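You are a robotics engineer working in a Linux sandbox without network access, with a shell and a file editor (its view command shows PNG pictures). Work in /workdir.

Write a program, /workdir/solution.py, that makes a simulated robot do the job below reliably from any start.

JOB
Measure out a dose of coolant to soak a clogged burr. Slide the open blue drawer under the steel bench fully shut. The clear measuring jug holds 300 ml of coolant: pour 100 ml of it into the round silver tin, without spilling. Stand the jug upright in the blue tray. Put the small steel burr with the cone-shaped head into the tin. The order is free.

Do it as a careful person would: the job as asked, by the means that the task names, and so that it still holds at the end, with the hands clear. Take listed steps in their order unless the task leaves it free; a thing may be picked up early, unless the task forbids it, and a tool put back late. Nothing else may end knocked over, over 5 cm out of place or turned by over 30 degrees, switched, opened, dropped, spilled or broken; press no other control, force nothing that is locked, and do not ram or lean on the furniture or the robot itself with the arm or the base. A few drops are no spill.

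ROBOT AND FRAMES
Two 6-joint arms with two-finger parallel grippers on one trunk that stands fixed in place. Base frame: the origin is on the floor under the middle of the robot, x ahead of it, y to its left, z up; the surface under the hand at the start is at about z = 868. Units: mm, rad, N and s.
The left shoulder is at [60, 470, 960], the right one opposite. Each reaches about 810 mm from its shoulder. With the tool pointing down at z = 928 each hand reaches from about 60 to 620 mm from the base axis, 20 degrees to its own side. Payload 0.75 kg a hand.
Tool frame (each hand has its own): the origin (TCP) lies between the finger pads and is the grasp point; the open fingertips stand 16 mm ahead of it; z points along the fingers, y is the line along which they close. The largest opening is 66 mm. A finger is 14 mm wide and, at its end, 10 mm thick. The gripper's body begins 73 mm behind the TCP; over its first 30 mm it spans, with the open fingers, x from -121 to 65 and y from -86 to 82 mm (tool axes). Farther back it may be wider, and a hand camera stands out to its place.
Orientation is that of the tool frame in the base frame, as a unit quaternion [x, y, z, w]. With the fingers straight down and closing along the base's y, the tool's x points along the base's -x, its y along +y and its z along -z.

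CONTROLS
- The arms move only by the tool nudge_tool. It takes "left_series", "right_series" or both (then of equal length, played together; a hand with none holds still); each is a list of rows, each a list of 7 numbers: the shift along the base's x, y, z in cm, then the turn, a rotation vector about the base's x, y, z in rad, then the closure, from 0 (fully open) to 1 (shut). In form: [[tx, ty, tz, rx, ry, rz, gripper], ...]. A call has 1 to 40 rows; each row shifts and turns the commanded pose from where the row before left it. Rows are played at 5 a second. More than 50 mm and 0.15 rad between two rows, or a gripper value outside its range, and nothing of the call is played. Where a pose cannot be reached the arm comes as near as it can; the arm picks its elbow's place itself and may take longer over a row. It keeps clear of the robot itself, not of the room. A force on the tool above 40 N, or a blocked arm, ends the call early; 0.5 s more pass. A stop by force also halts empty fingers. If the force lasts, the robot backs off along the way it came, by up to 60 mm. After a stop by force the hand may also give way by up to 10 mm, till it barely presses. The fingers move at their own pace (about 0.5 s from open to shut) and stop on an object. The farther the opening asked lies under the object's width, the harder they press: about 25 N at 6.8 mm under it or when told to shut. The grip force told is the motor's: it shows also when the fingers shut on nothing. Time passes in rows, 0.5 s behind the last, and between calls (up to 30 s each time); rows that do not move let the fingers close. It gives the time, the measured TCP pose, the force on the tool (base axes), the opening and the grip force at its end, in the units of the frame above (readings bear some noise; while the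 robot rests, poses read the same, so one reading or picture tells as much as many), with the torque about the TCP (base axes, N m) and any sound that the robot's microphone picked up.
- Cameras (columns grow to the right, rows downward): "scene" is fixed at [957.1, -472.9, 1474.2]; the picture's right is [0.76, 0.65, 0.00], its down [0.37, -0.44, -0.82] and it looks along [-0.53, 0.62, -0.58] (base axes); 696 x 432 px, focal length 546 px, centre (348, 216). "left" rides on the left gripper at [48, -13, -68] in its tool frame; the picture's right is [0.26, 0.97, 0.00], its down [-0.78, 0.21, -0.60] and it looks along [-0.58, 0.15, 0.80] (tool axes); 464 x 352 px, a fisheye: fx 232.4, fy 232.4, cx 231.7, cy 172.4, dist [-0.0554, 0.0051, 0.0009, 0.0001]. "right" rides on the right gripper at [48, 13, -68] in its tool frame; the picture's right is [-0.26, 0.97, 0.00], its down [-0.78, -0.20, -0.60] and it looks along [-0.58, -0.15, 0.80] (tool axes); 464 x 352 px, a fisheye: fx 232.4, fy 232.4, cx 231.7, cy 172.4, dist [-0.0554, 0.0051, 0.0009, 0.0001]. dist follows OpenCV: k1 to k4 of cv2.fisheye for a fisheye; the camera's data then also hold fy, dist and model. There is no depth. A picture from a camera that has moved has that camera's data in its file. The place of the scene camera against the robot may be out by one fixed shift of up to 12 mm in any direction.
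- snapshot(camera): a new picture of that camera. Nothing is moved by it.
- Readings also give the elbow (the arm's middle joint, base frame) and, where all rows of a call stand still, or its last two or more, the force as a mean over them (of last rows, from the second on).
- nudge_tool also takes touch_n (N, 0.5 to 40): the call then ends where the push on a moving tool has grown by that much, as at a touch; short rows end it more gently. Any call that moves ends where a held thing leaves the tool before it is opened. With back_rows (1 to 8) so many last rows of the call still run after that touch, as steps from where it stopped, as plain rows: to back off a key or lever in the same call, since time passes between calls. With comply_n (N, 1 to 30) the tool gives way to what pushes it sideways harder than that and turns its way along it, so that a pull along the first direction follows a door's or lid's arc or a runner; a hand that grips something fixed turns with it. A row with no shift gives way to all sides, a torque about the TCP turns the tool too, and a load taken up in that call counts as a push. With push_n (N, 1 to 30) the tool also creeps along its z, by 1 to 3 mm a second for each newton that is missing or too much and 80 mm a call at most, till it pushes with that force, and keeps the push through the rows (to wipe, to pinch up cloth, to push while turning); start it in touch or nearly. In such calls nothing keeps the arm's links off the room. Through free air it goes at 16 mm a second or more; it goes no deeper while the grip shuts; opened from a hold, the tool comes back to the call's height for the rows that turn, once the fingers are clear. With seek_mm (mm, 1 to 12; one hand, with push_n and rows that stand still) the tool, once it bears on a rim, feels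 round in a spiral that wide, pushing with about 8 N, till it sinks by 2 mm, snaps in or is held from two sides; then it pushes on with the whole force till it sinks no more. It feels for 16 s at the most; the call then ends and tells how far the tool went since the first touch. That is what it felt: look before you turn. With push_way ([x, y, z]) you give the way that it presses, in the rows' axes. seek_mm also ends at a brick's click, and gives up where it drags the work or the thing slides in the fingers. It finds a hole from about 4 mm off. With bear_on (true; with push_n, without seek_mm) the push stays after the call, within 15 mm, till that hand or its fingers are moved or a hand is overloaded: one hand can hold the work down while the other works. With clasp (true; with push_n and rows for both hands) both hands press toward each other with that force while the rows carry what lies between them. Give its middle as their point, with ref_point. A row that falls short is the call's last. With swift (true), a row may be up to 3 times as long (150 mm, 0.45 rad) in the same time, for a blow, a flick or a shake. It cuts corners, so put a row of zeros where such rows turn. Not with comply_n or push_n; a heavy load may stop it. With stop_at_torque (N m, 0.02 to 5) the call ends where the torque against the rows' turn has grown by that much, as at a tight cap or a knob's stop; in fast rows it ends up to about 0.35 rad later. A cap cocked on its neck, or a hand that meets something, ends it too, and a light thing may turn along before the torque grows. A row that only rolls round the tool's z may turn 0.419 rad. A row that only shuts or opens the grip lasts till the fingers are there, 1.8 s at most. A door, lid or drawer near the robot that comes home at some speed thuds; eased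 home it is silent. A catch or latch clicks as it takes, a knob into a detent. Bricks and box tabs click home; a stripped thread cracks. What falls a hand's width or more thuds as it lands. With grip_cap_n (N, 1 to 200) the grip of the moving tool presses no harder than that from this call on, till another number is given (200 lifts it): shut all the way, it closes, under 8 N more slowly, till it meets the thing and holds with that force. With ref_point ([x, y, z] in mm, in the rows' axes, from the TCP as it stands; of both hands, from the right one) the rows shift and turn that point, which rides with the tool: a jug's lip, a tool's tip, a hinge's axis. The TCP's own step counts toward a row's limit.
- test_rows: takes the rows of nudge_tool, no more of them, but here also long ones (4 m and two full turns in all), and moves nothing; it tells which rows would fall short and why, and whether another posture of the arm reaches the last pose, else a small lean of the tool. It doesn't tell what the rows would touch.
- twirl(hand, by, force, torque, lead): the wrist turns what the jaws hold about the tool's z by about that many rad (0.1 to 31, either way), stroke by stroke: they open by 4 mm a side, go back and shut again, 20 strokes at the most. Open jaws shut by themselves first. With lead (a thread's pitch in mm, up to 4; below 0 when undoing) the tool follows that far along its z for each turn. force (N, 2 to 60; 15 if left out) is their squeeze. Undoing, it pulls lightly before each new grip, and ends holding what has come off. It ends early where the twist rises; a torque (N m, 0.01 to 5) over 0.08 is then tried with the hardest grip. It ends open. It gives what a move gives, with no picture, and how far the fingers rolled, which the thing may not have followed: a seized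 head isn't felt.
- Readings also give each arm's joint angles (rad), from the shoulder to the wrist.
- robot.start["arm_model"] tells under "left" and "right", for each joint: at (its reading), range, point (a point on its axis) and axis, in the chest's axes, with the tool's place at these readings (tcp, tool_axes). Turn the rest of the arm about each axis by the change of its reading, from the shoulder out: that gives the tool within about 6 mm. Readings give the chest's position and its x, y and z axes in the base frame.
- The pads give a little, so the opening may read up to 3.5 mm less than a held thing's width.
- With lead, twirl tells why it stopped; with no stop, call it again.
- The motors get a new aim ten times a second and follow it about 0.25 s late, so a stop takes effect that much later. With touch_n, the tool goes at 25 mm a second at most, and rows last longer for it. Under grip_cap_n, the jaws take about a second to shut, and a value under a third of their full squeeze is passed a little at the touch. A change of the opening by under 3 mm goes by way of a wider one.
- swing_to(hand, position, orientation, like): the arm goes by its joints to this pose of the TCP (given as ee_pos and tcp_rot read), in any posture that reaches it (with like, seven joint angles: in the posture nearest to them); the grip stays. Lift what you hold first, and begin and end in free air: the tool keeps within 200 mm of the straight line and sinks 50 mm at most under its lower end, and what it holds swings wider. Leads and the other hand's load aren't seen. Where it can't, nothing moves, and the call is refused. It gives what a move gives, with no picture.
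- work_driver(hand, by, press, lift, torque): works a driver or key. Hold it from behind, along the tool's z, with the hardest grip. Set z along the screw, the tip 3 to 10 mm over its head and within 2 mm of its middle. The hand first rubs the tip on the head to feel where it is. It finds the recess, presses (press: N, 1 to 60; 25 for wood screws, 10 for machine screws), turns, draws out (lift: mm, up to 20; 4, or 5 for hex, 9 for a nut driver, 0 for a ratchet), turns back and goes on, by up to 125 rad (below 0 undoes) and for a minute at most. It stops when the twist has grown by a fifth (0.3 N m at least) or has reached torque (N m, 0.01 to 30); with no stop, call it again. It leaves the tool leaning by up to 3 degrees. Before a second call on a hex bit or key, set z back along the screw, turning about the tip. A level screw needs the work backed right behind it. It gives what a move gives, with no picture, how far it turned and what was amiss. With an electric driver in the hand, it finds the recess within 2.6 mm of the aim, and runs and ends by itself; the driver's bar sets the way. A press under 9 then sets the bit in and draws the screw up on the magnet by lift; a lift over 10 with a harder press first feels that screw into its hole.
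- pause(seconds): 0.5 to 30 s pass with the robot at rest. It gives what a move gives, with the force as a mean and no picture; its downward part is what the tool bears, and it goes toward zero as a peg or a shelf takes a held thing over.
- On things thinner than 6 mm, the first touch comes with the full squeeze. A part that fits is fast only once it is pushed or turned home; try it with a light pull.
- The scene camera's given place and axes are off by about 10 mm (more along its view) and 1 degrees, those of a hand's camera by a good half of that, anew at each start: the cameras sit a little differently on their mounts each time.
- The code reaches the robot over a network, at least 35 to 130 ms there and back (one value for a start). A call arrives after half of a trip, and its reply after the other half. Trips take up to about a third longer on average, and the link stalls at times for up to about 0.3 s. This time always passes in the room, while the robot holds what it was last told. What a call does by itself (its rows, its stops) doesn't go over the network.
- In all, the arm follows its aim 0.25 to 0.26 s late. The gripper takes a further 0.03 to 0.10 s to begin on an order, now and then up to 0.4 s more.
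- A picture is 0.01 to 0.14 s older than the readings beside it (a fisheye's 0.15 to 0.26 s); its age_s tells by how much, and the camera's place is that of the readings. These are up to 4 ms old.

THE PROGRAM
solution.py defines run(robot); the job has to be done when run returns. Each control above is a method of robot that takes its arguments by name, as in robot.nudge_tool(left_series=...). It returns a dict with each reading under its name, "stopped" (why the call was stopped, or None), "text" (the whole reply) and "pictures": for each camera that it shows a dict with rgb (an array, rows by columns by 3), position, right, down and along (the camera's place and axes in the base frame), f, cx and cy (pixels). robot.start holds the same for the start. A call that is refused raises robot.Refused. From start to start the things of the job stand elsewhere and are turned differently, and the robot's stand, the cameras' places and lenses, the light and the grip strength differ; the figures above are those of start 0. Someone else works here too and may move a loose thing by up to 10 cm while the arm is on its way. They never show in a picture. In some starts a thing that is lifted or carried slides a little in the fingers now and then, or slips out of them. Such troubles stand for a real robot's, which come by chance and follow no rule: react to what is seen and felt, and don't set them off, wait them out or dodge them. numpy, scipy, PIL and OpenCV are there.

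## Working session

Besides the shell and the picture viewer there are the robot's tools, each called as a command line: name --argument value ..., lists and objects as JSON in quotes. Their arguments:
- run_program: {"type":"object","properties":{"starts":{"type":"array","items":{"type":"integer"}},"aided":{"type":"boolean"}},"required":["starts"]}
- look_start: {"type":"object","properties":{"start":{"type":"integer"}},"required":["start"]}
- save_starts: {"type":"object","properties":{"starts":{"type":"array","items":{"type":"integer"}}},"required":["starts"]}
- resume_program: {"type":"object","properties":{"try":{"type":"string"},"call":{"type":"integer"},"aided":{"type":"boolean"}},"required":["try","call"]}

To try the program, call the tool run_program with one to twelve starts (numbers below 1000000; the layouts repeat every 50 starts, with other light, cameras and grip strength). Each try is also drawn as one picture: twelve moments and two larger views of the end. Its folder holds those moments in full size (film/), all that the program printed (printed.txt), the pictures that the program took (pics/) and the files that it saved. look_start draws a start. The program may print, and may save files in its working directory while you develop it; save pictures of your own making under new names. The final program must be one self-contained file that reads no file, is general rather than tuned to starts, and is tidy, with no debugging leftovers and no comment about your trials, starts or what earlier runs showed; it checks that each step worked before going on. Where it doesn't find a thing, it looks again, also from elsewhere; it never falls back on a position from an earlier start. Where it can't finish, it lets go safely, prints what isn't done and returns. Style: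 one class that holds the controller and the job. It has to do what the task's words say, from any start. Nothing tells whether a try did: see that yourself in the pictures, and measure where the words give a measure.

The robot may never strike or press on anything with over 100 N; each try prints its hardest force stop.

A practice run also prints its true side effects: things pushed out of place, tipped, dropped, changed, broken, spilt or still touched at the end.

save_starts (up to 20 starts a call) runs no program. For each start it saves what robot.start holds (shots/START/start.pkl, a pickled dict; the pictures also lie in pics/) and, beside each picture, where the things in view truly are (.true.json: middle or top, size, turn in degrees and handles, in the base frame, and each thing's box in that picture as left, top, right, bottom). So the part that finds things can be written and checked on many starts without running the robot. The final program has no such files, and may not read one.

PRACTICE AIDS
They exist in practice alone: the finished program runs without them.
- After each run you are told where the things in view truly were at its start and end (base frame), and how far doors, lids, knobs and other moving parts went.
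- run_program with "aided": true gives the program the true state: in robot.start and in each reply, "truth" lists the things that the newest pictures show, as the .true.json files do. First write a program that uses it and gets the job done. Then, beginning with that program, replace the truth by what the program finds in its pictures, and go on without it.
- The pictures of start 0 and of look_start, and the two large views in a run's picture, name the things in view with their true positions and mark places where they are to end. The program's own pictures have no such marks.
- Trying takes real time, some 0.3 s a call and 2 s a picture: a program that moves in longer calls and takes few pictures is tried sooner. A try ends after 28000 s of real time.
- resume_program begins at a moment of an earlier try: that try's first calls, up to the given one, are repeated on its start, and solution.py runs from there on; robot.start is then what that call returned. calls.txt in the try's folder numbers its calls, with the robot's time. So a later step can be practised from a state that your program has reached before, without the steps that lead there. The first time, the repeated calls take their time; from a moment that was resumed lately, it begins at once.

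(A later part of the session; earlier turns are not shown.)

```bash
cd /workdir; cat src/p_jug.py src/r_job.py src/z_run.py dev/dbg.py dev/p5.py dev/build.sh dev/ed.py
```

```text
    # ------------------------------------------------------------ handling the jug

    def holder(self):
        return next((hand for hand in HANDS if self.held[hand] is not None), None)

    def check_hold(self, hand):
        """Raise if the fingers have lost the jug."""
        if self.held[hand] is not None and self.width(hand) < self.grasp[hand].widths[0]:
            position, axes = compose(self.pose(hand), self.held[hand])
            self.release(hand, (np.array([*position[:2], BENCH]), about_z(bearing(axes[:, 0]))))
            raise RuntimeError("the jug has slipped out of the fingers")

    def ease(self, hand, tool, opening, ignore=()):
        """How easily a hand gets to this pose at the standing jug and lifts it; not above zero if it cannot."""
        path = [inverse(hand, pose) for pose in (before(tool), tool)]
        least = min(*map(leeway, path), 0.3)
        least = min(least, leeway(hoisted(hand, path[1], CARRY))) if least > 0 else least
        if least <= 0:
            return least
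        return min(least, *(self.room(arm_balls(hand, q, opening), ("jug", *ignore)) / 80 for q in path))

    def bench_places(self, taker):
        """Free places near the bench's edge, the best first for this hand to take the jug by its handle there."""
        places = []
        for x, y in product(self.where["bench"][0][0] + np.arange(80, 231, 30), range(-260, 221, 30)):
            spot = np.array([x, y, BENCH])
            toward = SHOULDER[taker] - spot
            for yaw in TURNS[::6] if np.linalg.norm(toward) < 700 else ():
                place = spot, about_z(yaw)
                room = self.room(placed(JUG_BALLS, shifted(place, 30 * UP)) + [0, 0, -30, 0], ("jug", "bench"))
                if room > 25:
                    ease = self.ease(taker, compose(place, HANDLE.tool), 66)
                    merit = ease if ease > 0.08 else -0.3
                    places.append((merit + min(room, 70) / 250 - abs(wrap(yaw - bearing(toward))) / 10, place))
        return sorted(places, key=lambda pair: -pair[0])

    def places_for(self, giver, held, places, count):
        """The first so many of these places at which a hand can stand the jug, held so, with their merits."""
        eases = ((merit, self.ease(giver, compose(place, invert(held)), 66), place) for merit, place in places)
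        return islice(((merit + ease, place) for merit, ease, place in eases if ease > 0.08), count)

    def best_grip(self, taker):
        """The hand and the grip to take the jug with: the taker's at the handle, or one that brings it there."""
        def ease(hand, grip):
            return self.ease(hand, compose(self.where["jug"], grip.tool), grip.opening)

        if ease(taker, HANDLE) > 0.06:
            return taker, HANDLE
        places = self.bench_places(taker)
        return best_of(((4 * min(ease(hand, grip), 0.07) + ease(hand, grip) + merit / 2 - 0.15 * rank, (hand, grip))
                        for rank, grips in enumerate(GRIPS) for hand, grip in product(HANDS, grips) if ease(hand, grip) > 0.01
                        for merit, _ in self.places_for(hand, grip.held, places, 1)), -9, "the jug is out of reach")

    def see_hold(self, hand):
        """Learn from the hand's camera how the jug now hangs by its handle; tell whether it has slid."""
        self.check_hold(hand)
        if not self.grasp[hand].at_handle:
            return False
        view, (position, axes), last = self.look(hand), self.pose(hand), self.held[hand]
        view.update(eye=(view["eye"] - position) @ axes, axes=view["axes"] @ axes)
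        seen, score = find_held(view, self.grasp[hand].held, last)
        feet = project(view, np.array([pose[0] + 49 * pose[1][:, 0] for pose in (seen, last)]))
        slid = score > 0.35 and np.linalg.norm(feet[0] - feet[1]) > 1.5
        if slid:
            self.held[hand] = seen
        return slid

    def take_jug(self, hand, grip):
        """Take the jug and lift it, unless a last look shows that it is not where it was."""
        jug, level = self.where["jug"], level_of(FULL - self.poured)
        self.travel(hand, inverse(hand, before(compose(jug, grip.tool))))
        self.settle(hand)
        seen, score = fit(self.look(hand), lambda eye: jug_outline(eye, level), jug,
                          np.array([10, 10, 4, 0.03, 0.03, 0.08]), (10, 6, 4, 3, 2, 1.5))
        path = way_in(hand, grip, (compose(seen, grip.tool)[0], jug[1] @ grip.tool[1]))
        if score < 0.3 or np.linalg.norm(seen[0] - jug[0]) > 20 or min(map(leeway, path)) < 0:
            self.forget("jug")
            return
        self.set_grip(hand, grip.opening)
        for q in path[1:]:
            self.reach(hand, q, 30 if q is path[-1] else 60)
            self.settle(hand, 2.5, 2)
        self.set_grip(hand, 0)
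        self.held[hand], self.grasp[hand] = grip.held, grip
        lifted = hoisted(hand, self.aim[hand], CARRY)
        if lifted is None or not grip.widths[0] < self.width(hand) < grip.widths[1]:
            self.release(hand, jug)
            return
        self.weight[hand] = JUG_WEIGHT - self.poured / 100
        self.reach(hand, lifted, 40)
        self.see_hold(hand)

    def release(self, hand, place):
        """Open the fingers and draw them back from the jug, which stands about at this place."""
        self.held[hand], self.weight[hand], self.where["jug"] = None, 0.0, place
        self.forget("jug")
        self.set_grip(hand, self.grasp[hand].opening)
        self.move(hand, before(forward(hand, self.aim[hand])), 50)
        self.set_grip(hand, 66)

    def hover(self, hand, place, height):
        """Carry the jug to hang upright so high over a place."""
        self.travel(hand, inverse(hand, compose(shifted(place, height * UP), invert(self.held[hand]))))
        self.see_hold(hand)

    def put_jug(self, hand, place):
        """Lower the jug onto the place under it, and let go once that bears it."""
        tool = compose(place, invert(self.held[hand]))
        self.move(hand, shifted(tool, 30 * UP), 40)
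        self.check_hold(hand)
        self.feel(hand, -UP, 64, 6, 20)
        self.weight[hand] = 0.0
        self.ease_off(hand)
        self.release(hand, place)

    def stand_for(self, taker):
        """Stand the jug on the bench where this hand can take it by the handle, or nearer to that."""
        giver = self.holder()
        self.park(OTHER[giver])
        now = compose(self.pose(giver), self.held[giver])[0]
        places = self.places_for(giver, self.held[giver], self.bench_places(taker), 150)
        place = best_of(((merit - np.linalg.norm(place[0] - now) / 4000, place) for merit, place in places), -9,
                        "there is no free place for the jug")
        self.hover(giver, place, CARRY)
        self.put_jug(giver, place)

    def fetch(self, taker):
        """Get the jug into this hand, by its handle, standing it down on the way as often as that takes."""
        for _ in range(8):
            if self.holder() == taker and self.grasp[taker] is HANDLE:
                return
            if self.holder():
                self.stand_for(taker)
            self.park(OTHER[taker])
            self.locate(taker, ("jug", "tin"))
            hand, grip = self.best_grip(taker)
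            self.park(OTHER[hand])
            self.take_jug(hand, grip)
        raise RuntimeError("could not get hold of the jug")

    # ------------------------------------------------------------ pouring

    def tipped(self, way, roll, tilt):
        """The right arm's joints for a tilt of the jug over the tin."""
        return inverse("right", compose(pouring(self.where["tin"][0], way, roll, tilt), invert(self.held["right"])))

    def ways_to_pour(self):
        azimuth = bearing(self.where["tin"][0] - SHOULDER["right"])
        for aside, roll in product(rad(np.arange(40, 111, 5)), rad(np.arange(0, 25, 4))):
            path = [self.tipped(azimuth + aside, roll, tilt) for tilt in (40, 50, 60, 68, 76)]
            least = min(map(leeway, path))
            if least > 0.03:
                room = min(self.room(self.balls("right", q), ("jug",)) for q in path)
                if room > 8:
                    yield 3 * min(least, 0.11) + min(room, 25) / 100 - 2 * roll ** 2 - abs(aside - rad(75)) / 5, (azimuth + aside, roll)

    def gauge(self, tin):
        """The coolant in the tin in ml, as the left hand's camera sees it; None if the tin has left this pose."""
        doses = []
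        while not doses or (len(doses) < 3 and doses[0] > 0.8 * DOSE):
            view = self.look("left")
            seen, score = fit(view, tin_outline, tin, np.array([3, 3, 3, 0.01, 0.01, 1e-3]), (3, 2, 1.5, 1.2))
            if score < 0.4:
                return None
            doses.append(dose_in(view, seen))
        return np.median(doses)

    def instalments(self, way, roll, tin):
        """Tilt a little farther each time, reading the tin in between, when the jug is tilted back and the coolant at rest."""
        def tip(*tilts, speed):
            if self.follow("right", [self.tipped(way, roll, t) for t in np.linspace(*tilts, 5)[1:]], speed, learn=False):
                raise RuntimeError("the arm was stopped in pouring")

        ready, rest, peak = self.aim["right"], 40, self.peak + 4 * roll
        while self.poured < DOSE - 3.5 and peak < 72:
            tip(rest, peak - 4, speed=40)
            tip(peak - 4, peak, speed=20)
            self.call("pause", seconds=2.5)
            rest, self.peak = peak - 6, max(self.peak, peak - 4 * roll - 3.5)
            tip(peak, rest, speed=30)
            self.call("pause", seconds=1.5)
            dose = self.gauge(tin)
            if dose is None:
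                break
            flowing, self.poured = dose > self.poured + 3, dose
            if self.see_hold("right"):
                break
            peak += np.clip((DOSE - dose - 5 * flowing) / 27, 0 if flowing else 0.25, 2.2)
        self.follow("right", joint_line(self.aim["right"], ready), 50)

    def pour_dose(self):
        self.fetch("right")
        for _ in range(8):
            tin = self.where["tin"][0]
            way, roll = best_of(self.ways_to_pour(), -1, "the jug cannot be brought over the tin")
            self.travel("right", self.tipped(way, roll, 40))
            self.settle("right", 3, 2)
            view = self.view_of("left", tin + 60 * UP, 25, 38, 280, self.tipped(way, roll, 72))
            if not self.spot("left", view, "tin"):
                self.locate("left", ("tin",))
                continue
            seen = self.search(view, "tin", 30)
            dose = None if seen is None else self.gauge(seen)
            if dose is None or self.see_hold("right") or np.linalg.norm(self.where["tin"][0] - tin) > 12:
                continue
            self.poured = dose
            self.instalments(way, roll, seen)
            if self.poured >= DOSE - 3.5:
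                return
        raise RuntimeError(f"the tin holds only about {self.poured:.0f} ml")

    # ------------------------------------------------------------ the tray

    def tray_places(self, hand):
        tray = self.where["tray"]
        for x, y, yaw in product(range(-110, 111, 22), range(-40, 41, 20), TURNS[::5]):
            place = compose(tray, (np.array([x, y, TRAY_FLOOR]), about_z(yaw)))
            margin = min(*([195, 120] - np.abs([x, y]) - 50), *([195, 120] - np.abs([x, y] + 92 * heading(yaw)[:2]) - 14))
            tool = compose(place, invert(self.held[hand]))
            ease = min(self.ease(hand, tool, 66, ["tray"]), leeway(inverse(hand, shifted(tool, 85 * UP))))
            if margin > 20 and ease > 0.08:
                yield ease + min(margin, 60) / 150 - np.hypot(x, y) / 2000, place

    def jug_in_tray(self, hand):
        self.locate(hand, ("jug",))
        self.locate_tray()
        x, y, _ = compose(invert(self.where["tray"]), self.where["jug"])[0]
        return abs(x) < 155 and abs(y) < 80

    def stow_jug(self):
        for _ in range(3):
            if self.holder() is None or not any(self.tray_places(self.holder())):
                if self.holder():
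                    self.stand_for("left")
                self.park("right")
                self.locate_tray()
                self.fetch("left")
            hand = self.holder()
            self.park(OTHER[hand])
            place = best_of(self.tray_places(hand), 0, "the tray is out of reach")
            self.hover(hand, place, 85)
            self.put_jug(hand, place)
            self.park("right")
            if self.jug_in_tray("left"):
                return
        raise RuntimeError("the jug does not stand in the tray")

    # ------------------------------------------------------------ the whole job

    def let_go(self):
        """Stand the jug down if it is held, open the fingers and take both hands out of the way."""
        if self.holder():
            self.stand_for(self.holder())
        for hand in HANDS:
            if hand != "right" or not self.holds_burr():
                self.set_grip(hand, 66)
            self.park(hand)

    def attempt(self, task, step, times=3):
        """Try a step till it has worked; tell whether it has."""
        for _ in range(times):
            try:
                step()
                return True
            except (RuntimeError, self.robot.Refused) as trouble:
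                print(f"Trouble in trying to {task}: {trouble}")
                for hand in HANDS:
                    self.resync(hand)
        return False

    def work(self):
        steps = {"find the things": self.survey, "shut the drawer": self.shut_drawer,
                 "put the burr into the tin": self.put_burr, "pour the dose": self.pour_dose,
                 "stand the jug in the tray": self.stow_jug, "clear the hands": self.let_go}
        undone = [task for task, step in steps.items() if not self.attempt(task, step)]
        print("Not done: " + "; ".join(undone) if undone else f"Done; the tin holds about {self.poured:.0f} ml.")


def run(robot):
    Job(robot).work()


# ======================= development only =======================
import pickle, time, traceback
np.set_printoptions(precision=1,suppress=True,linewidth=200)
class Dbg(Job):
    def __init__(s,robot):
        s.log=[]; s.T={}; s.mlog=[]; s.tag=''
        for t in robot.start.get('truth') or []: s.T[t['name']]=t
        super().__init__(robot); s.ncall=0
    def call(s,control,**a):
        r=super().call(control,**a); s.ncall=getattr(s,'ncall',0)+1
        for t in r.get('truth') or []: s.T[t['name']]=t
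        if r.get('stopped'): print('STOPPED',s.ncall,control,r['stopped'])
        snd=[l for l in r.get('text','').split('\n') if 'sound' in l or 'heard' in l or 'short' in l]
        if snd: print('TEXT',s.ncall,snd)
        if control=='snapshot':
            s.log.append(dict(pic=r['pictures'][a['camera']],cam=a['camera'],tag=s.tag,n=s.ncall,T=dict(s.T),mount=dict(s.mount),way={h:w.copy() for h,w in s.way.items()},held=dict(s.held),where=dict(s.where),read={k:v for k,v in s.state.items() if k.startswith(('left_','right_','time'))}))
        return r
    def follow(s,hand,path,*a,**k):
        b=s.bias[hand].copy(); q0=s.joints(hand); r=super().follow(hand,path,*a,**k)
        s.mlog.append(dict(hand=hand,aim=s.aim[hand].copy(),q0=q0,q=s.joints(hand),cmd=inverse(hand,s.sent[hand]),way=s.way[hand].copy(),load=(s.held[hand],s.weight[hand]),bias=b,tag=s.tag,n=s.ncall))
        return r
    def dump(s):
        pickle.dump(s.log,open('log.pkl','wb')); pickle.dump(s.mlog,open('mlog.pkl','wb'))
    def snap(s,c): return s.call('snapshot',camera=c)['pictures'][c]
    def rep(s,h,tag=''):
        p,R=s.pose(h); pc,Rc=forward(h,s.aim[h])
        print(f"{tag:8s} n={s.ncall} p={p.round()} e={(p-pc).round()} r={np.degrees(turn_of(R@Rc.T))} w={s.width(h)} q={np.degrees(s.joints(h)).round(0)}")
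    def true_jug(s,show=True):
        j=s.T['measuring jug']; y=rad(j['yaw']); c=np.array(j['centre'])-13*heading(y); c[2]=880
        if show: print('     JUG',j['centre'],'yaw',j['yaw'],'tilt',j['tilt'],j['foot_top_z'][0],j['handles'][0],{k:v for k,v in j.items() if k not in('name','centre','yaw','tilt','foot_top_z','handles','size','box')})
        return c,y
def run(robot):
    d=Dbg(robot)
    try: experiment(d)
    except Exception: traceback.print_exc(file=__import__('sys').stdout)
    d.dump()
def terr(d,tag):
    try:
        J,y=d.true_jug(False); N=np.array(d.T['offcut tin']['centre'])-25*UP; r=d.T['raw tray']; w=d.where
        d.say(tag,'jug',w['jug'][0]-J,'%.0f'%np.degrees(wrap(bearing(w['jug'][1][:,0])-y)),'tin',w['tin'][0]-N,'tray',(w['tray'][0]-r['top'])[:2],'%.0f'%np.degrees(wrap(2*bearing(w['tray'][1][:,0])-2*rad(r['yaw']))/2),'off',np.degrees(d.offset['left']),np.degrees(d.offset['right']))
    except KeyError as e: d.say(tag,'off',np.degrees(d.offset['left']),np.degrees(d.offset['right']),{k:v[0].round() for k,v in d.where.items()})
def fmt(a):
    if isinstance(a,Grip): return 'grip%s'%[(i,k) for i,G in enumerate(GRIPS) for k,g in enumerate(G) if g is a]
    if isinstance(a,tuple) and len(a)==2 and isinstance(a[1],np.ndarray) and a[1].shape==(3,3): return '(%s yaw%.0f tilt%.1f)'%(a[0].round(),np.degrees(bearing(a[1][:,0])),np.degrees(np.arccos(np.clip(a[1][2,2],-1,1))))
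    if isinstance(a,(tuple,list)): return '['+','.join(fmt(x) for x in a)+']'
    if isinstance(a,dict): return 'view'
    if isinstance(a,(float,np.floating)): return '%.2f'%a
    return str(a)
def experiment(d):
    out=open('trace.txt','w')
    def say(*a): print('%3d %5.1f'%(d.ncall,d.state['time']),*a,file=out,flush=True)
    d.say=say
    def tj():
        j=d.T.get('measuring jug'); return '' if not j else 'TRUE jug %s yaw %s tilt %s foot %s'%(j['centre'],j['yaw'],j['tilt'],j['foot_top_z'][0])
    def hook(name,after=None,pre=False):
        f=getattr(d,name)
        def g(*a,**k):
            if pre: say('>',name,fmt(a)); d.tag=name
            r=f(*a,**k); say('<',name,fmt(a) if not pre else '','->',fmt(r),after(*a) if after else ''); return r
        setattr(d,name,g)
    def st(h,*a):
        p,R=d.pose(h); pc,Rc=forward(h,d.aim[h]); return f"p={p.round()} e={(p-pc).round()} r={np.degrees(turn_of(R@Rc.T))} w={d.width(h)} F={d.state[h+'_force']}"
    def hold(h,*a):
        if d.held[h] is None: return tj()
        rel=compose(d.held[h],d.grasp[h].tool); j=compose(d.pose(h),d.held[h])
        return f"tool-in-jug d={invert(d.held[h])[0]-invert(d.grasp[h].held)[0]} r={np.degrees(turn_of(d.held[h][1].T@d.grasp[h].held[1]))} est centre {compose(j,(np.array([13,0,72.5]),np.eye(3)))[0].round()} {fmt(j)} w={d.width(h)} "+tj()
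    for n in ('shut_drawer','put_burr','pour_dose','stow_jug','let_go','take_burr','drop_burr','push_drawer','instalments','stand_for'): hook(n,pre=True)
    hook('survey',lambda:terr(d,'survey'),True); hook('locate',lambda *a:terr(d,'locate')); hook('locate_tray',lambda *a:terr(d,'tray'))
    hook('take_jug',hold,True); hook('put_jug',hold,True); hook('see_hold',hold); hook('release',st)
    hook('move',st); hook('reach',lambda h,*a:st(h)+' q3=%.0f'%np.degrees(d.aim[h][2])); hook('set_grip',st); hook('gauge',lambda *a:hold('right'))
    for n in ('see_drawer','burr_in','burr_lies_in_tin','best_grip','spot','jug_in_tray'): hook(n)
    d.work()
    tr=open('trace.txt').read().split('\n'); print(len(tr),'trace lines; calls',d.ncall,'pics',len(d.log))
#!/bin/sh
# usage: build.sh [dev files...]  -> solution.py
cd /workdir; cat $(ls src/[a-y]_*.py) "$@" > solution.py; python -m py_compile solution.py && wc -l solution.py
def sub(p,a,b):
    p='/workdir/src/'+p; s=open(p).read(); assert s.count(a)==1,(p,a,s.count(a)); open(p,'w').write(s.replace(a,b))
def redef(p,name,new,indent='    '):
    """replace the def `name` (up to next def / comment rule at the same indent) by new text"""
    import re
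    p='/workdir/src/'+p; s=open(p).read()
    m=re.search(r'^%sdef %s\(.*?(?=^\n+%s(def |# ---|[A-Z])|\Z)'%(indent,name,indent),s,re.S|re.M); assert m,name
    open(p,'w').write(s[:m.start()]+new.lstrip('\n')+s[m.end():])
```

```bash
cd /workdir; cat src/c_vision.py src/d_outlines.py src/e_find.py
```

```text
# ---------------------------------------------------------------- pictures

def blur(image, sigma):
    return cv2.GaussianBlur(image, (0, 0), sigma)


def make_view(picture):
    """A picture with its camera, its colour channels and a field that tells how its edges run."""
    level = np.log(blur(picture["rgb"].astype(np.float32), 0.7) + 25)
    light = level.mean(axis=2)
    green = blur(level[..., 1] - (level[..., 0] + level[..., 2]) / 2, 0.8)
    slope = sum(cv2.Scharr(c, -1, 1, 0, scale=1 / 32) ** 2 - cv2.Scharr(c, -1, 0, 1, scale=1 / 32) ** 2
                + 2j * cv2.Scharr(c, -1, 1, 0, scale=1 / 32) * cv2.Scharr(c, -1, 0, 1, scale=1 / 32)
                for c in (light, 2.5 * green))
    edges = np.dstack([slope.real, slope.imag]).astype(np.float32)
    edges /= (2 * blur(np.abs(slope).astype(np.float32), 2.0) + 0.006 ** 2)[..., None]
    free = np.ones(light.shape, np.float32)
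    if picture.get("model") == "fisheye":
        row, column = np.indices(light.shape)
        free[np.hypot(column - picture["cx"], row - picture["cy"]) > 0.97 * picture["f"]] = 0
    axes = Rotation.from_matrix([picture["right"], picture["down"], picture["along"]]).as_matrix()
    return dict(picture, eye=np.array(picture["position"], float), axes=axes, light=light, green=green,
                edges=edges, free=free)


def project(view, points):
    x, y, z = np.moveaxis((points - view["eye"]) @ view["axes"].T, -1, 0)
    if view.get("model") == "fisheye":
        r = np.hypot(x, y) + 1e-9
        angle = np.arctan2(r, z)
        scale = angle * np.polyval([*view["dist"][::-1], 1], angle ** 2) / r
    else:
        scale = 1 / np.maximum(z, 1)
    return np.stack([view["f"] * scale * x + view["cx"], view.get("fy", view["f"]) * scale * y + view["cy"]], -1)


def sample(image, pixels):
    """Values of an image at pixel positions; zero outside it."""
    row = np.clip(pixels, -99, 9999).astype(np.float32).reshape(1, -1, 2)
    parts = [cv2.remap(image, row[:, k:k + 30000], None, cv2.INTER_LINEAR) for k in range(0, row.shape[1], 30000)]
    return np.hstack(parts).reshape(pixels.shape[:-1] + image.shape[2:])


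def across(view, points, tangents):
    """Pixels of an outline's points, and the directions across the outline there."""
    pixels = project(view, points)
    along = unit(project(view, points + tangents) - pixels)
    return pixels, along[..., ::-1] * [1, -1]


def agreement(edges, pixels, normals):
    """How well the picture's edges run along an outline: about 1 on an edge, 0 off it."""
    field, (x, y) = sample(edges, pixels), np.moveaxis(normals, -1, 0)
    return field[..., 0] * (x * x - y * y) + field[..., 1] * 2 * x * y


def fit(view, outline, pose, spread, reaches=(6, 4, 3, 2, 1.5, 1.2)):
    """Pull a thing's outline onto the picture's edges; give its pose and how well it lies on them.

    outline(eye) gives points and tangents in the thing's frame; spread tells how far the pose may be
    out along and about the base axes.
    """
    position, axes = pose
    offsets = np.arange(-14, 14.1, 0.5)
    gone = np.zeros(6)
    for reach in reaches:
        arms, tangents = (part @ axes.T for part in outline((view["eye"] - position) @ axes))
        pixels, normals = across(view, position + arms, tangents)
        profile = agreement(view["edges"], pixels[:, None] + offsets[:, None] * normals[:, None], normals[:, None])
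        before, here, after = profile[:, :-2], profile[:, 1:-1], profile[:, 2:]
        merit = np.where((here > before) & (here >= after), here, 0) * np.exp(-0.5 * (offsets[1:-1] / reach) ** 2)
        rows, best = np.arange(len(arms)), merit.argmax(axis=1)
        a, b, c = before[rows, best], here[rows, best], after[rows, best]
        miss = offsets[1 + best] + 0.25 * (a - c) / np.minimum(a - 2 * b + c, -1e-6)
        strength = np.clip(merit[rows, best], 0, 1)
        pull = np.stack([((project(view, position + arms + d) - pixels) * normals).sum(1) for d in np.eye(3)], 1)
        jacobian, step = np.hstack([pull, np.cross(arms, pull)]), np.zeros(6)
        for tolerance in (reach, reach / 2, reach / 3):
            weight = 0.3 * strength / (1 + ((miss - jacobian @ step) / tolerance) ** 2)
            step = np.linalg.solve(jacobian.T * weight @ jacobian + np.diag(spread ** -2.0),
                                   jacobian.T @ (weight * miss) - gone / spread ** 2)
        position, axes, gone = position + step[:3], turn(step[3:]) @ axes, gone + step
    return (position, axes), match(view, outline, (position, axes))


def match(view, outline, pose):
    """Mean agreement over the part of an outline that is in view; little in view counts against it."""
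    arms, tangents = (part @ pose[1].T for part in outline((view["eye"] - pose[0]) @ pose[1]))
    pixels, normals = across(view, pose[0] + arms, tangents)
    return agreement(view["edges"], pixels, normals).sum() / max(sample(view["free"], pixels).sum(), 0.7 * len(arms))


def arc(radius, z, start=0.0, end=2 * np.pi, count=48):
    a = start + (end - start) * (np.arange(count) + 0.5) / count
    return (np.stack([radius * np.cos(a), radius * np.sin(a), np.full(count, z)], 1),
            np.stack([-np.sin(a), np.cos(a), 0 * a], 1))


def line(a, b, count):
    a, b = np.array(a, float), np.array(b, float)
    return a + np.outer((np.arange(count) + 0.5) / count, b - a), np.tile(unit(b - a), (count, 1))


def joined(parts):
    return np.vstack([p[0] for p in parts]), np.vstack([p[1] for p in parts])


# ---------------------------------------------------------------- outlines of the things

def finger_outline(eye=None):
    """Edges of the open fingers that the hand's camera sees, in the tool frame."""
    return joined([part for s in (1, -1) for part in (
        line([-1.2, 32.5 * s, 16], [-17.3, 36.8 * s, -29], 16), line([-1.2, 32.5 * s, 16], [8.4, 32.5 * s, 16], 6),
        line([8.4, 34.5 * s, 16], [14.6, 46.9 * s, -14], 16))])


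def flanks(eye, foot, top, height, count):
    """The two sides and the near edge of the foot of a round vessel, where the eye sees them."""
    facing = bearing(eye)
    cosine = (foot + (top - foot) * eye[2] / height) / np.hypot(eye[0], eye[1])
    if cosine > 0.97:
        return []
    half = np.arccos(cosine)
    sides = [line(foot * heading(a), top * heading(a) + height * UP, count) for a in (facing - half, facing + half)]
    return sides + [arc(foot, 0, facing - half, facing + half, 14)]


def mount_error(view, tool):
    """How far a hand's camera sits from its given place, told by where it sees the open fingers."""
    points, tangents = (part @ tool[1].T for part in finger_outline())
    shifts = np.mgrid[-16:17:2, -16:17:2, -33:34:3].reshape(3, -1).T @ view["axes"]
    score = agreement(blur(view["edges"], 2), *across(view, tool[0] + shifts[:, None] + points, tangents)).mean(1)
    seen, score = fit(view, finger_outline, (tool[0] + shifts[score.argmax()], tool[1]),
                      np.array([8, 8, 8, 0.01, 0.01, 0.01]), (4, 3, 2, 1.5, 1.2))
    return view["axes"] @ (tool[0] - seen[0]), score


def cover_fingers(view, tool, opening):
    """Leave the hand's own fingers out of its camera's view."""
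    for s in (1, -1):
        corners = np.array([[-2.5, -1, 18], [10, -1, 18], [10, 4, 18], [17, 17, -14], [22, 42, -42], [8, 70, -66],
                            [-60, 40, -90], [-34, 6, -66]]) * [1, s, 1] + [0, s * opening / 2, 0]
        border = joined([line(a, b, 12) for a, b in zip(corners, np.roll(corners, -1, 0))])[0]
        cv2.fillPoly(view["free"], [project(view, tool[0] + border @ tool[1].T).round().astype(np.int32)], 0)
    view["edges"] *= view["free"][..., None]


def tin_outline(eye):
    return joined([arc(42, 49), *flanks(eye, 42.3, 42.3, 49, 8)])


def bore(level):
    return 46.8 + 0.089 * level


def level_of(volume):
    """How high so many ml stand in the upright jug."""
    return (np.cbrt(bore(2.3) ** 3 + 3000 * 0.089 * volume / np.pi) - bore(0)) / 0.089


def jug_body(eye, level):
    """What shows of the jug however it is turned; level is the height of the coolant in it."""
    return joined([arc(bore(level), level), arc(59.1, 144, count=40), *flanks(eye, 47.2, 60.3, 144, 18)])


def handle_bar(eye):
    """The middle line of the handle, a bent bar of oval section at the jug's +x, its way, and its half width as seen."""
    knots = np.array([[68, 132], [80, 131.5], [90, 128], [95.8, 116], [95.6, 96], [94.7, 77], [94.2, 57], [93.2, 38]])
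    r, z = (np.interp(np.arange(0, 7, 0.33), np.arange(8), column) for column in knots.T)
    middle = np.stack([r, 0 * r, z], 1)
    along = unit(np.gradient(middle, axis=0))
    side, face = unit(np.cross(along, eye - middle)), np.cross(along, [0, 1, 0])
    a, b = 5.6 * (side * face).sum(1), 11.5 * side[:, 1]
    return middle, along, (5.6 * a[:, None] * face + 11.5 * np.outer(b, [0, 1, 0])) / np.hypot(a, b)[:, None]


def jug_handle(eye):
    """The handle and the spout opposite."""
    middle, along, half = handle_bar(eye)
    angle = np.linspace(-0.5, 0.5, 14)
    radius = -59.1 - 10.3 * np.exp(-0.5 * (angle / 0.23) ** 2)
    spout = np.stack([radius * np.cos(angle), radius * np.sin(angle), np.full(14, 144.5)], 1)
    return joined([(middle + half, along), (middle - half, along), (spout, unit(np.gradient(spout, axis=0)))])


def held_outline(eye):
    """What the camera of the hand that holds the handle sees of the jug: its foot, its floor and the handle's end."""
    facing, half = bearing(eye), np.arccos(49.2 / np.hypot(eye[0], eye[1]))
    middle, size = np.array([91.8, 0, 40.7]), np.array([5.4, 11.6, 12.7])
    sight = (eye - middle) / size
    side, angle = unit(np.cross(sight, UP)), np.linspace(0, np.pi, 30)[:, None]
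    around = np.cos(angle) * side + np.sin(angle) * np.cross(unit(sight), side)
    end = middle + size * (sight / (sight @ sight) + np.sqrt(1 - 1 / (sight @ sight)) * around)
    return joined([*(arc(r, z, facing - half, facing + half, 30) for r, z in ((49.2, 0), (47.7, 3.6))),
                   *flanks(eye, 49.2, 53.9, 70, 12)[:2], (end, unit(np.gradient(end, axis=0))),
                   *(line(point, point + [1.9, 0, 26], 10) for point in end[[0, -1]])])


def jug_outline(eye, level):
    points, tangents = jug_body(eye, level)
    plain = (points[:, 2] < 110) | (points[:, 0] > -50)
    return joined([(points[plain], tangents[plain]), jug_handle(eye)])


# ---------------------------------------------------------------- finding the things

def bench_grid(near, span, step):
    return np.mgrid[-span:span + 1:step, -span:span + 1:step, 0:1].reshape(3, -1).T + [near[0], near[1], BENCH]


def peaks(places, score, count, apart):
    """The best places that lie well apart."""
    found, score = [], score.copy()
    for _ in range(count):
        found.append(places[score.argmax()])
        score[np.linalg.norm(places - found[-1], axis=1) < apart] = -9
    return found


def ring_means(view, channel, places, radii, z):
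    """Means of a channel on rings about each of many places."""
    means = []
    for radius in radii:
        pixels = project(view, places[:, None] + arc(radius, z, count=10)[0])
        free = sample(view["free"], pixels)
        means.append((sample(view[channel], pixels) * free).sum(1) / (free.sum(1) + 0.01))
    return means


def find_round(view, outline, radius, z, near, span, prior):
    """The best fit of a vessel that stands on the bench and shows a circle of this radius at this height."""
    places = bench_grid(near, span, 5)
    points, tangents = arc(radius, z, count=28)
    score = agreement(blur(view["edges"], 1.5), *across(view, places[:, None] + points, tangents)).mean(1)
    starts = peaks(places, score + prior(places), 4, 25)

    def best_fit(poses):
        fits = [fit(view, outline, pose, STANDING) for pose in poses]
        return max(((pose, score + prior(pose[0][None])[0]) for pose, score in fits), key=lambda f: f[1])

    foot, axes = best_fit((place, np.eye(3)) for place in starts)[0]
    leans = [axes, np.eye(3), *(turn(0.06 * heading(a)) for a in np.arange(6) * np.pi / 3)]
    return best_fit((foot + z * (axes[:, 2] - lean[:, 2]), lean) for lean in leans)


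STANDING = np.array([20, 20, 10, 0.05, 0.05, 1e-3])
TURNS = rad(np.arange(0, 360, 2))
GOOD_FIT = {"tin": 0.62, "jug": 0.5}
SIDES = [(0, 55), (-60, 48), (60, 48), (-25, 68), (30, 38)]     # sides and heights to look from, in degrees


def find_tin(view, near, span):
    def not_coolant(places):
        inner, outer = ring_means(view, "light", places, (30, 62), 50)
        return -np.clip(3 * (inner - outer), 0, 0.4)
    return find_round(view, tin_outline, 42, 49, near, span, not_coolant)


def find_jug(view, near, span, level):
    def greenish(places):
        inner, outer = ring_means(view, "green", places, (35, 85), level)
        return np.clip(15 * (inner - outer) - 0.3, -0.4, 0)
    return find_round(view, lambda eye: jug_body(eye, level), bore(level), level, near, span, greenish)


def turn_scores(view, pose):
    """For each of the jug's TURNS, how well the picture shows the handle there, by its edges and its green tint."""
    edges, scores = blur(view["edges"], 0.6), []
    for axes in (pose[1] @ about_z(a) for a in TURNS):
        eye = (view["eye"] - pose[0]) @ axes
        (points, tangents), (middle, _, half) = ([part @ axes.T for part in shape(eye)] for shape in (jug_handle, handle_bar))
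        centre = project(view, pose[0] + middle)
        side = np.array([[[1]], [[-1]]]) * (project(view, pose[0] + middle + half) - centre)
        inner, outer = centre + 0.6 * side, centre + side + 2 * unit(side)
        tint = (sample(view["green"], inner) - sample(view["green"], outer)) * (sample(view["free"], outer) > 0.9).all(0)
        band = (np.clip(tint / 0.008, -1, 1) * np.exp(-(tint / 0.06) ** 2)).min(axis=0)
        scores.append(agreement(edges, *across(view, pose[0] + points, tangents)).mean() + band.mean())
    return np.array(scores) - np.median(scores)


def find_held(view, taken, last):
    """The pose of the jug that hangs by its handle, in a view in the tool frame: as last seen, or slid from as taken."""
    pivot, edges, guesses = np.array([56, 0, 55]), blur(view["edges"], 1.2), []
    shifts = np.mgrid[-8:9:2, -1.5:2:1.5, -18:8:1.5].reshape(3, -1).T @ taken[1].T
    for pitch in rad(np.arange(-4, 31, 2)):
        axes = taken[1] @ about_y(-pitch)
        foot = taken[0] + (taken[1] - axes) @ pivot
        points, tangents = (part @ axes.T for part in held_outline((view["eye"] - foot) @ axes))
        score = agreement(edges, *across(view, foot + shifts[:, None] + points, tangents)).mean(1)
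        guesses.append((score.max(), (foot + shifts[score.argmax()], axes)))
    poses = [last] + [pose for _, pose in sorted(guesses, key=lambda pair: -pair[0])[:6]]
    fits = [fit(view, held_outline, pose, np.array([3, 1.5, 3, 0.015, 0.04, 0.015]), (3, 2, 1.5, 1.2)) for pose in poses]
    best = max(fits, key=lambda pair: pair[1])
    return fits[0] if fits[0][1] > best[1] - 0.04 else best


def find_burr(view, near, span, allowed):
    """The place on the bench that looks most like the burr's dark shape, and how much; its x points to the cone's tip."""
    places = bench_grid(near, span + 40, 2).reshape(span + 41, span + 41, 3)
    pixels = project(view, places + 5 * UP)
    dark = np.minimum(cv2.morphologyEx(sample(view["light"], pixels), cv2.MORPH_BLACKHAT, np.ones((11, 11))), 0.5)
    usable = allowed(places) & (np.abs(places - near)[..., :2].max(axis=2) <= span)
    usable &= cv2.blur(sample(view["free"], pixels), (25, 25)) > 0.85
    usable &= blur(np.abs(sample(view["green"] - np.median(view["green"]), pixels)), 2) < 0.1
    offsets, ray = bench_grid([0, 0], 36, 2).reshape(37, 37, 3), unit(view["eye"] - near)
    best = (None, 0.0)
    for axes in (about_z(a) for a in rad(np.arange(0, 180, 7.5))):
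        x, y = offsets @ axes[:, 0], np.abs(offsets @ axes[:, 1])
        radius = np.interp(x, [-27, -25, 6, 9, 25, 27], [-1, 3, 3, 5.5, 1, -1]) * np.hypot(1, ray @ axes[:, 1] / ray[2])
        shape = np.clip((radius - y) / 3 + 0.5, 0, 1) * (np.abs(x) < 27)
        window = (np.abs(x) < 35) * (y < 12) * np.where((np.abs(x) > 28) & (y < 5), 6.0, 1.0)
        window /= window.sum()
        shape -= (window * shape).sum()
        variance = np.maximum(cv2.filter2D(dark ** 2, -1, window) - cv2.filter2D(dark, -1, window) ** 2, 0)
        scale = usable / np.sqrt((window * shape ** 2).sum() * (variance + 0.03 ** 2))
        for halves in (0, 1):
            score = cv2.filter2D(dark, -1, np.rot90(window * shape, 2 * halves).copy()) * scale
            if score.max() > best[1]:
                best = ((places.reshape(-1, 3)[score.argmax()], axes @ about_z(halves * np.pi)), score.max())
    return best


def paint(view):
    """Masks of the tray's sky blue, of the drawers' violet blue, and of what is plainly neither."""
    r, g, b = np.moveaxis(np.log(blur(view["rgb"].astype(np.float32), 1.0) + 10), -1, 0)
    cast = view["light"] > np.percentile(view["light"], 60)
    cast &= np.abs(b - r) < 0.25
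    g, b = g - np.median((g - r)[cast]), b - np.median((b - r)[cast])
    blue, sky = b - r > 0.35, g - r > 0.25 * (b - r)
    plain = (b - r < 0.2) & (view["light"] > np.median(view["light"][cast]) - 0.45)
    return (view["free"] * mask for mask in (blue & sky, blue & ~sky, plain))


def find_tray(views):
    """Middle and turn of the rectangle that covers the most blue and the least bare bench."""
    places = bench_grid([600, 200], 600, 10).reshape(121, 121, 3)
    votes, seen = 0, 0
    for view in views:
        sky, _, plain = paint(view)
        pixels = project(view, places + 22 * UP)
        votes, seen = votes + sample(sky - plain, pixels), seen + sample(sky + plain, pixels)
    votes, offsets = votes / np.maximum(seen, 1), bench_grid([0, 0], 250, 10).reshape(51, 51, 3)
    best = (None, 0.0)
    for axes in (about_z(a) for a in rad(np.arange(0, 180, 3))):
        inside = np.clip(([210, 135] - np.abs(offsets @ axes)[..., :2]) / 10, 0, 1).prod(axis=2)
        cover = cv2.filter2D(votes, -1, inside / inside.sum(), borderType=cv2.BORDER_CONSTANT)
        if cover.max() > best[1]:
            best = ((places.reshape(-1, 3)[cover.argmax()], axes), cover.max())
    return best


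def find_edge(view, front):
    """The x at which the bright bench top begins, behind the front of the open drawer, and how plain the step is."""
    xs = front[0] + np.arange(0.0, 250)
    pixels = project(view, np.stack(np.broadcast_arrays(xs[:, None], front[1] + np.arange(-250, 251, 10), BENCH), -1))
    light, free = sample(view["light"], pixels), sample(view["free"], pixels) > 0.9
    step = np.clip(light[6:] - light[:-6], -0.5, 0.5) * free[6:] * free[:-6]
    grey = (np.abs(sample(view["green"] - np.median(view["green"]), pixels)) < 0.04) * free
    bright = cv2.blur(((light > np.percentile(view["light"], 90) - 0.35) * grey).astype(np.float32), (1, 41))
    score = (step[:-20] * bright[26:]).mean(axis=1)
    return xs[3 + score.argmax()], score.max()


def find_drawer(view):
    """The middle of the upper front edge of a drawer that stands open, and the share of its top that shows blue."""
    places = np.mgrid[100:601:2, -900:701:10, DRAWER_TOP:DRAWER_TOP + 1].reshape(3, 251, 161).transpose(1, 2, 0)
    _, violet, _ = paint(view)
    top = cv2.blur(sample(violet, project(view, places)), (43, 7), borderType=cv2.BORDER_CONSTANT)
    score = top - np.roll(top, -9, axis=0)
    row = score.max(axis=1).argmax()
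    return places[row, top[row] > 0.85 * top[row].max()].mean(axis=0) - [10, 0, 0], score.max()


def dose_in(view, tin):
    """The coolant in the tin in ml, from how far below the rim it meets the far wall."""
    z, angles = np.arange(-4, 58, 0.25), bearing(tin[0] - view["eye"]) + rad(np.arange(-40, 41, 2))
    wall = np.stack(np.broadcast_arrays(TIN_BORE * np.cos(angles), TIN_BORE * np.sin(angles), z[:, None]), -1)
    grey = sample(view["rgb"].astype(np.float32).mean(axis=2), project(view, tin[0] + wall @ tin[1].T))
    rise = np.gradient(blur(np.median(grey, axis=1)[:, None], 3)[:, 0], z) / np.median(grey[(z > 35) & (z < 45)])

    def middle(weight):
        weight = np.maximum(weight - weight.max() / 2, 0) * (np.abs(z - z[weight.argmax()]) < 4)
        return z @ weight / weight.sum()

    fall = -rise * (z > 1) * (z < 45)
    if fall.max() < 0.035:
        return 0.0
    return max(0.0, TIN_DEPTH - middle(rise * (z > 45)) + middle(fall)) * np.pi * TIN_BORE ** 2 / 1000
```

```bash
cd /workdir/dev; cat x13.py x14.py g3.py fake.py vis.py common.py | cut -c1-260
```

```text
from vis import *
import glob
d=np.degrees
def burden(h,q,held=None,w=4.0):
    l,p,t=chain(h,q); out=heading(SENSE[h]*q[0]); r=lambda P:(P-p[0])@out
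    up=(20.7*np.cos(q[1])+226*np.sin(q[1]))
    tq=9.1*up+7.2*r(p[2]+(p[3]-p[2])*188/300)+9.4*r(p[3]+108*t[1][:,2]-12*t[1][:,0])
    if held is not None: j=compose(t,held); tq+=w*r(j[0]+40*j[1][:,2])
    return tq/1000
if __name__=='__main__':
  import collections
  by=collections.defaultdict(list)
  for f in sorted(glob.glob('/workdir/runs/0*/mlog.pkl')):
    run=f.split('/')[-2]
    for m in pickle.load(open(f,'rb')):
        try:
            if m['cmd'] is None or d(m['aim']-m['q0'])[1]>-0.6 or m['way'][1]>-0.9: continue
            held,w=m['load']
        except Exception: continue
        if not np.isscalar(w): continue
        by[run].append((burden(m['hand'],m['q0'],held,w),burden(m['hand'],m['q'],held,w),d(m['cmd']-m['q'])[1],d(m['q']-m['q0'])[1],w))
  for run,R in by.items():
    R.sort(key=lambda r:-r[0])
    print(run,' '.join('%.2f>%.2f:%.1f(%.1f)%s'%(*r[:4],'L' if r[4] else '') for r in R[:5]))
  M=pickle.load(open('/workdir/runs/019_start10/mlog.pkl','rb')); print([round(burden('right',m['q'],*m['load']),2) for m in M if 113<m['n']<120])
from fake import *
from x13 import burden
for n in range(40):
    d,T=load(n); J=true_jug(T); N=true_tin(T)[0]; r=T['raw tray']
    D={h:np.linalg.norm((J[0]-SHOULDER[h])[:2]) for h in HANDS}; s=''
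    for h in HANDS:
        best=[]
        for G in GRIPS:
            c=[(burden(h,q,g.held),np.degrees(q[2]),g.at_handle) for g in G for q in [inverse(h,compose(J,g.tool))] if q is not None and inverse(h,before(compose(J,g.tool))) is not None]
            best.append('%.1f/%d%s'%(min(c)[0],min(c)[1],'h' if min(c)[2] else 'r') if c else '-')
        s+=' | %s %d '%(h[0],D[h])+' '.join('%-8s'%b for b in best)
    print('%2d'%n,J[0][:2].round(),'%4d'%np.degrees(bearing(J[1][:,0])),'tin',N[:2],'%d'%np.linalg.norm((N-SHOULDER['right'])[:2]),'trayD %d'%np.linalg.norm(np.array(r['top'][:2])-SHOULDER['left'][:2]),s)
from fake import *
import time
for n in (map(int,sys.argv[1:]) if sys.argv[1:] else range(40)):
    d,T=load(n); j=Job(Bot(n)); r=T['raw tray']
    j.where=dict(bench=(np.array([T['left bench drawer']['handles'][0][0]+95,0,880.]),np.eye(3)),tin=true_tin(T),jug=true_jug(T),tray=(np.array([*r['top'][:2],880.]),about_z(rad(r['yaw']))))
    out=[]; t0=time.time()
    def pk(h): j.aim[h]=inverse(h,(SHOULDER[h]+[250,SENSE[h]*20,170],tool_axes(0,rad(20))))
    j.pose=lambda h:forward(h,j.aim[h]); j.width=lambda h:20 if j.held[h] is not None else 66
    pk('left'); pk('right')
    def go(h,q):
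        if q is None or j.route(h,q) is None:
            out.append('NOROUTE')
            if sys.argv[1:]:
                print(h,np.degrees(j.aim[h]),np.degrees(q),j.clearance(h,j.aim[h]),j.clearance(h,q))
                cl=j.clearance; log=[]
                def c2(hh,qq,*a,**k):
                    v=cl(hh,qq,*a,**k); b=j.balls(hh,qq); log.append((round(v),{k:round(gap_to(b,k,p)) for k,p in j.where.items() if k!='jug'},round(np.degrees(np.arccos(compose(forward(hh,qq),j.held[hh])[1][2,2]))) if j.held[hh] else 0)); return v
                j.clearance=c2; j.route(h,q); j.clearance=cl
                room=min(30,log[0][0]-3,log[1][0]-3)
                for k,l in enumerate(log):
                    if l[0]<=room or l[2]>=50: print('   ',k,l)
        if q is not None: j.aim[h]=q
    def put(g,pl,ht):
        tool=compose(pl,invert(j.held[g])); go(g,inverse(g,shifted(tool,ht*UP))); j.held[g]=None; j.where['jug']=pl; pk(g)
    def fetch(t):
        for k in range(4):
            g=j.holder()
            if g==t and j.grasp[t] is HANDLE: return
            if g:
                now=compose(j.pose(g),j.held[g])[0]; c=[(m-np.linalg.norm(p[0]-now)/4000,p) for m,p in j.places_for(g,j.held[g],j.bench_places(t),150)]; m,pl=max(c,key=lambda p:p[0]); out.append('put(%d,%d) m%.2f n%d'%(pl[0][0]-j.where['bench'][0][0],pl[0][1],
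            h,gr=j.best_grip(t); tool=compose(j.where['jug'],gr.tool); rk=[i for i,G in enumerate(GRIPS) if any(x is gr for x in G)][0]
            out.append('%s%d%s e%.2f'%(h[0].upper(),rk,'h' if gr.opening==66 else 'r',j.ease(h,tool,gr.opening)))
            go(h,inverse(h,before(tool))); j.held[h],j.grasp[h]=gr.held,gr; j.aim[h]=hoisted(h,inverse(h,tool),CARRY); out.append('q3=%d'%np.degrees(inverse(h,tool)[2]))
    try:
        fetch('right')
        m,(way,roll)=max(j.ways_to_pour(),key=lambda p:p[0]); out.append('POUR %d/%d m%.2f'%(np.degrees(way-bearing(j.where['tin'][0]-SHOULDER['right'])),round(np.degrees(roll)),m)+' q3=%d'%np.degrees(j.tipped(way,roll,66)[2])); go('right',j.tipped(way,roll,40
        if not any(j.tray_places('right')): fetch('left')
        h=j.holder(); m,pl=max(j.tray_places(h),key=lambda p:p[0]); out.append('TRAY %s %s m%.2f'%(h[0],compose(invert(j.where['tray']),pl)[0][:2].round(),m)); put(h,pl,85)
    except Exception as e: out.append('EXC '+repr(e))
    print(n,' | '.join(out),'%.0fs'%(time.time()-t0),flush=True)
from vis import *
import glob
exec(''.join(open(f).read() for f in sorted(glob.glob('/workdir/src/[m-y]_*.py'))))
class Bot:
    def __init__(s,n): s.start=load(n)[0]
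import sys; sys.path.insert(0,'/workdir/dev')
from geo import *
import os
for f in ['a_base','b_shapes','c_vision','d_outlines','e_find','f_grips']:
    if os.path.exists(f'/workdir/src/{f}.py'): exec(open(f'/workdir/src/{f}.py').read())
np.set_printoptions(precision=1,suppress=True,linewidth=200)
def show(view,outline,pose,half=110,size=330,centre=None,col=(255,0,0),txt=''):
    P,T=outline((view['eye']-pose[0])@pose[1]); P=pose[0]+P@pose[1].T
    p=dict(view); p['position']=view['eye']; p['right'],p['down'],p['along']=view['axes']
    v=vview(p,P.mean(0) if centre is None else centre,half,size); im=np.ascontiguousarray(v['rgb'])
    draw(im,proj(v,P),1,col,True); cv2.putText(im,txt,(3,14),0,0.45,(255,255,0),1,cv2.LINE_AA); return im
def tool_of(read,h): return np.array(read[h+'_ee_pos'],float),Rotation.from_quat(read[h+'_tcp_rot']).as_matrix()
def hand_view(pic,read,h,err):
    v=make_view(pic); v['eye']=v['eye']+err@v['axes']; cover_fingers(v,tool_of(read,h),read[h+'_grip_width']); return v
_ME={}
def mount(s,h):
    fn='/workdir/dev/mounts.pkl'
    if not _ME and os.path.exists(fn): _ME.update(pickle.load(open(fn,'rb')))
    if (s,h) not in _ME:
        d,T=load(s); _ME[s,h]=mount_error(make_view(d['pictures'][h]),tool_of(d,h))[0]; pickle.dump(_ME,open(fn,'wb'))
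    return _ME[s,h]
def start_view(s,c):
    d,T=load(s)
    return (make_view(d['pictures'][c]) if c=='scene' else hand_view(d['pictures'][c],d,c,mount(s,c))),T
def true_jug(T):
    j=T['measuring jug']; y=rad(j['yaw']); c=np.array(j['centre'],float)-13*heading(y); c[2]=j['foot_top_z'][0]; return c,about_z(y)
def true_tin(T): return np.array(T['offcut tin']['centre'],float)-25*UP,np.eye(3)
def seek(v,outline,pose,span=60,step=4):
    P,Tn=(p@pose[1].T for p in outline((v['eye']-pose[0])@pose[1])); g=np.mgrid[-span:span+1:step,-span:span+1:step,0:1].reshape(3,-1).T
    sc=agreement(blur(v['edges'],1.5),*across(v,pose[0]+g[:,None]+P,Tn)).mean(1); return pose[0]+g[sc.argmax()],pose[1]
import pickle, json, numpy as np, cv2
def load(s):
    d=pickle.load(open(f'/workdir/shots/{s}/start.pkl','rb'))
    T={}
    for c in ['scene','left','right']:
        for t in json.load(open(f'/workdir/shots/{s}/pics/000_{c}.true.json'))['things']:
            T.setdefault(t['name'],dict(t)); 
            if 'box' in t: T[t['name']]['box_'+c]=t['box']
    return d,T
def save(p,rgb): cv2.imwrite(p,np.ascontiguousarray(rgb[...,::-1]))
def grid(ims,n):
    h=max(i.shape[0] for i in ims); w=max(i.shape[1] for i in ims)
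    r=(len(ims)+n-1)//n
    o=np.zeros((r*h,n*w,3),np.uint8)
    for k,i in enumerate(ims):
        o[k//n*h:k//n*h+i.shape[0],k%n*w:k%n*w+i.shape[1]]=i
    return o
def label(im,t):
    im=np.ascontiguousarray(im).copy(); cv2.putText(im,str(t),(5,20),0,0.7,(255,0,0),2); return im
def proj(p,P):
    P=np.asarray(P,float); R=np.array([p['right'],p['down'],p['along']],float)
    c=(P-np.asarray(p['position']))@R.T
    if p.get('model')=='fisheye':
        r=np.hypot(c[...,0],c[...,1])+1e-9; th=np.arctan2(r,c[...,2]); k=p['dist']
        td=th*(1+k[0]*th**2+k[1]*th**4+k[2]*th**6+k[3]*th**8)
        return np.stack([p['f']*td*c[...,0]/r+p['cx'],p['fy']*td*c[...,1]/r+p['cy']],-1)
    return np.stack([p['f']*c[...,0]/c[...,2]+p['cx'],p['f']*c[...,1]/c[...,2]+p['cy']],-1)
def circ(c,r,z,n=72):
    a=np.linspace(0,2*np.pi,n+1); return np.stack([c[0]+r*np.cos(a),c[1]+r*np.sin(a),np.full(n+1,z)],-1)
def draw(im,uv,s,col=(255,0,0),dots=False):
    q=np.round(((uv+0.5)*s-0.5)*8).astype(np.int32)
    if dots:
        for a in q: cv2.circle(im,(int(a[0]),int(a[1])),8,col,-1,cv2.LINE_AA,3)
    else: cv2.polylines(im,[q],False,col,1,cv2.LINE_AA,3)
def up(im,s): return cv2.resize(im,None,fx=s,fy=s,interpolation=cv2.INTER_CUBIC)
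def rect(c,yaw,a,b,z,n=20):
    y=np.radians(yaw); u=np.array([np.cos(y),np.sin(y)]); v=np.array([-u[1],u[0]])
    C=[np.array(c[:2])+i*a*u+j*b*v for i,j in [(1,1),(-1,1),(-1,-1),(1,-1),(1,1)]]
    P=np.concatenate([np.linspace(C[i],C[i+1],n) for i in range(4)])
    return np.c_[P,np.full(len(P),z)]
def overlay(p,T,s):
    im=up(p['rgb'],s)
    t=T['offcut tin']['centre']; draw(im,proj(p,circ(t,44,930)),s)
    r=T['raw tray']; draw(im,proj(p,rect(r['top'],r['yaw'],200,125,920)),s,(255,255,0))
    j=T['measuring jug']; y=np.radians(j['yaw']); u=np.array([np.cos(y),np.sin(y),0])
    c=np.array(j['centre'])-13*u
    draw(im,proj(p,circ(c,60,1025)),s); draw(im,proj(p,circ(c,48,880)),s)
    h=np.array(j['handles'][0]); draw(im,proj(p,np.array([h-[0,0,40],h+[0,0,50]])),s)
    b=np.array(T['cone burr']['centre']); draw(im,proj(p,np.array([b-[25,0,0],b+[25,0,0]])),s)
    return im
def pics(run): return [e for e in pickle.load(open(f'/workdir/runs/{run}/log.pkl','rb')) if 'pic' in e]
COL=[(255,0,0),(0,150,0),(0,0,255),(200,150,0),(200,0,200),(0,170,170),(0,0,0),(130,130,130),(255,120,0),(120,0,255)]
def plot(curves,w=900,h=400,xs=5,ys=None):
    im=np.full((h,w,3),255,np.uint8); X=np.concatenate([c[0] for c in curves]); Y=np.concatenate([c[1] for c in curves]); x0,x1,y0,y1=X.min(),X.max(),Y.min(),Y.max()
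    fx=lambda x:30+(np.asarray(x)-x0)/(x1-x0)*(w-40); fy=lambda y:h-20-(np.asarray(y)-y0)/(y1-y0+1e-9)*(h-30)
    for x in np.arange(np.ceil(x0/xs)*xs,x1,xs): cv2.line(im,(int(fx(x)),0),(int(fx(x)),h),(220,220,220)); cv2.putText(im,'%g'%x,(int(fx(x))-8,h-5),0,.4,(0,0,0))
    for y in (np.linspace(y0,y1,5) if ys is None else np.arange(np.ceil(y0/ys)*ys,y1,ys)): cv2.line(im,(0,int(fy(y))),(w,int(fy(y))),(220,220,220)); cv2.putText(im,'%.3g'%y,(0,int(fy(y))),0,.4,(0,0,0))
    for k,c in enumerate(curves): cv2.polylines(im,[(np.stack([fx(c[0]),fy(c[1])],1)*8).astype(np.int32)],False,COL[k%10],1,cv2.LINE_AA,3)
    return im
```

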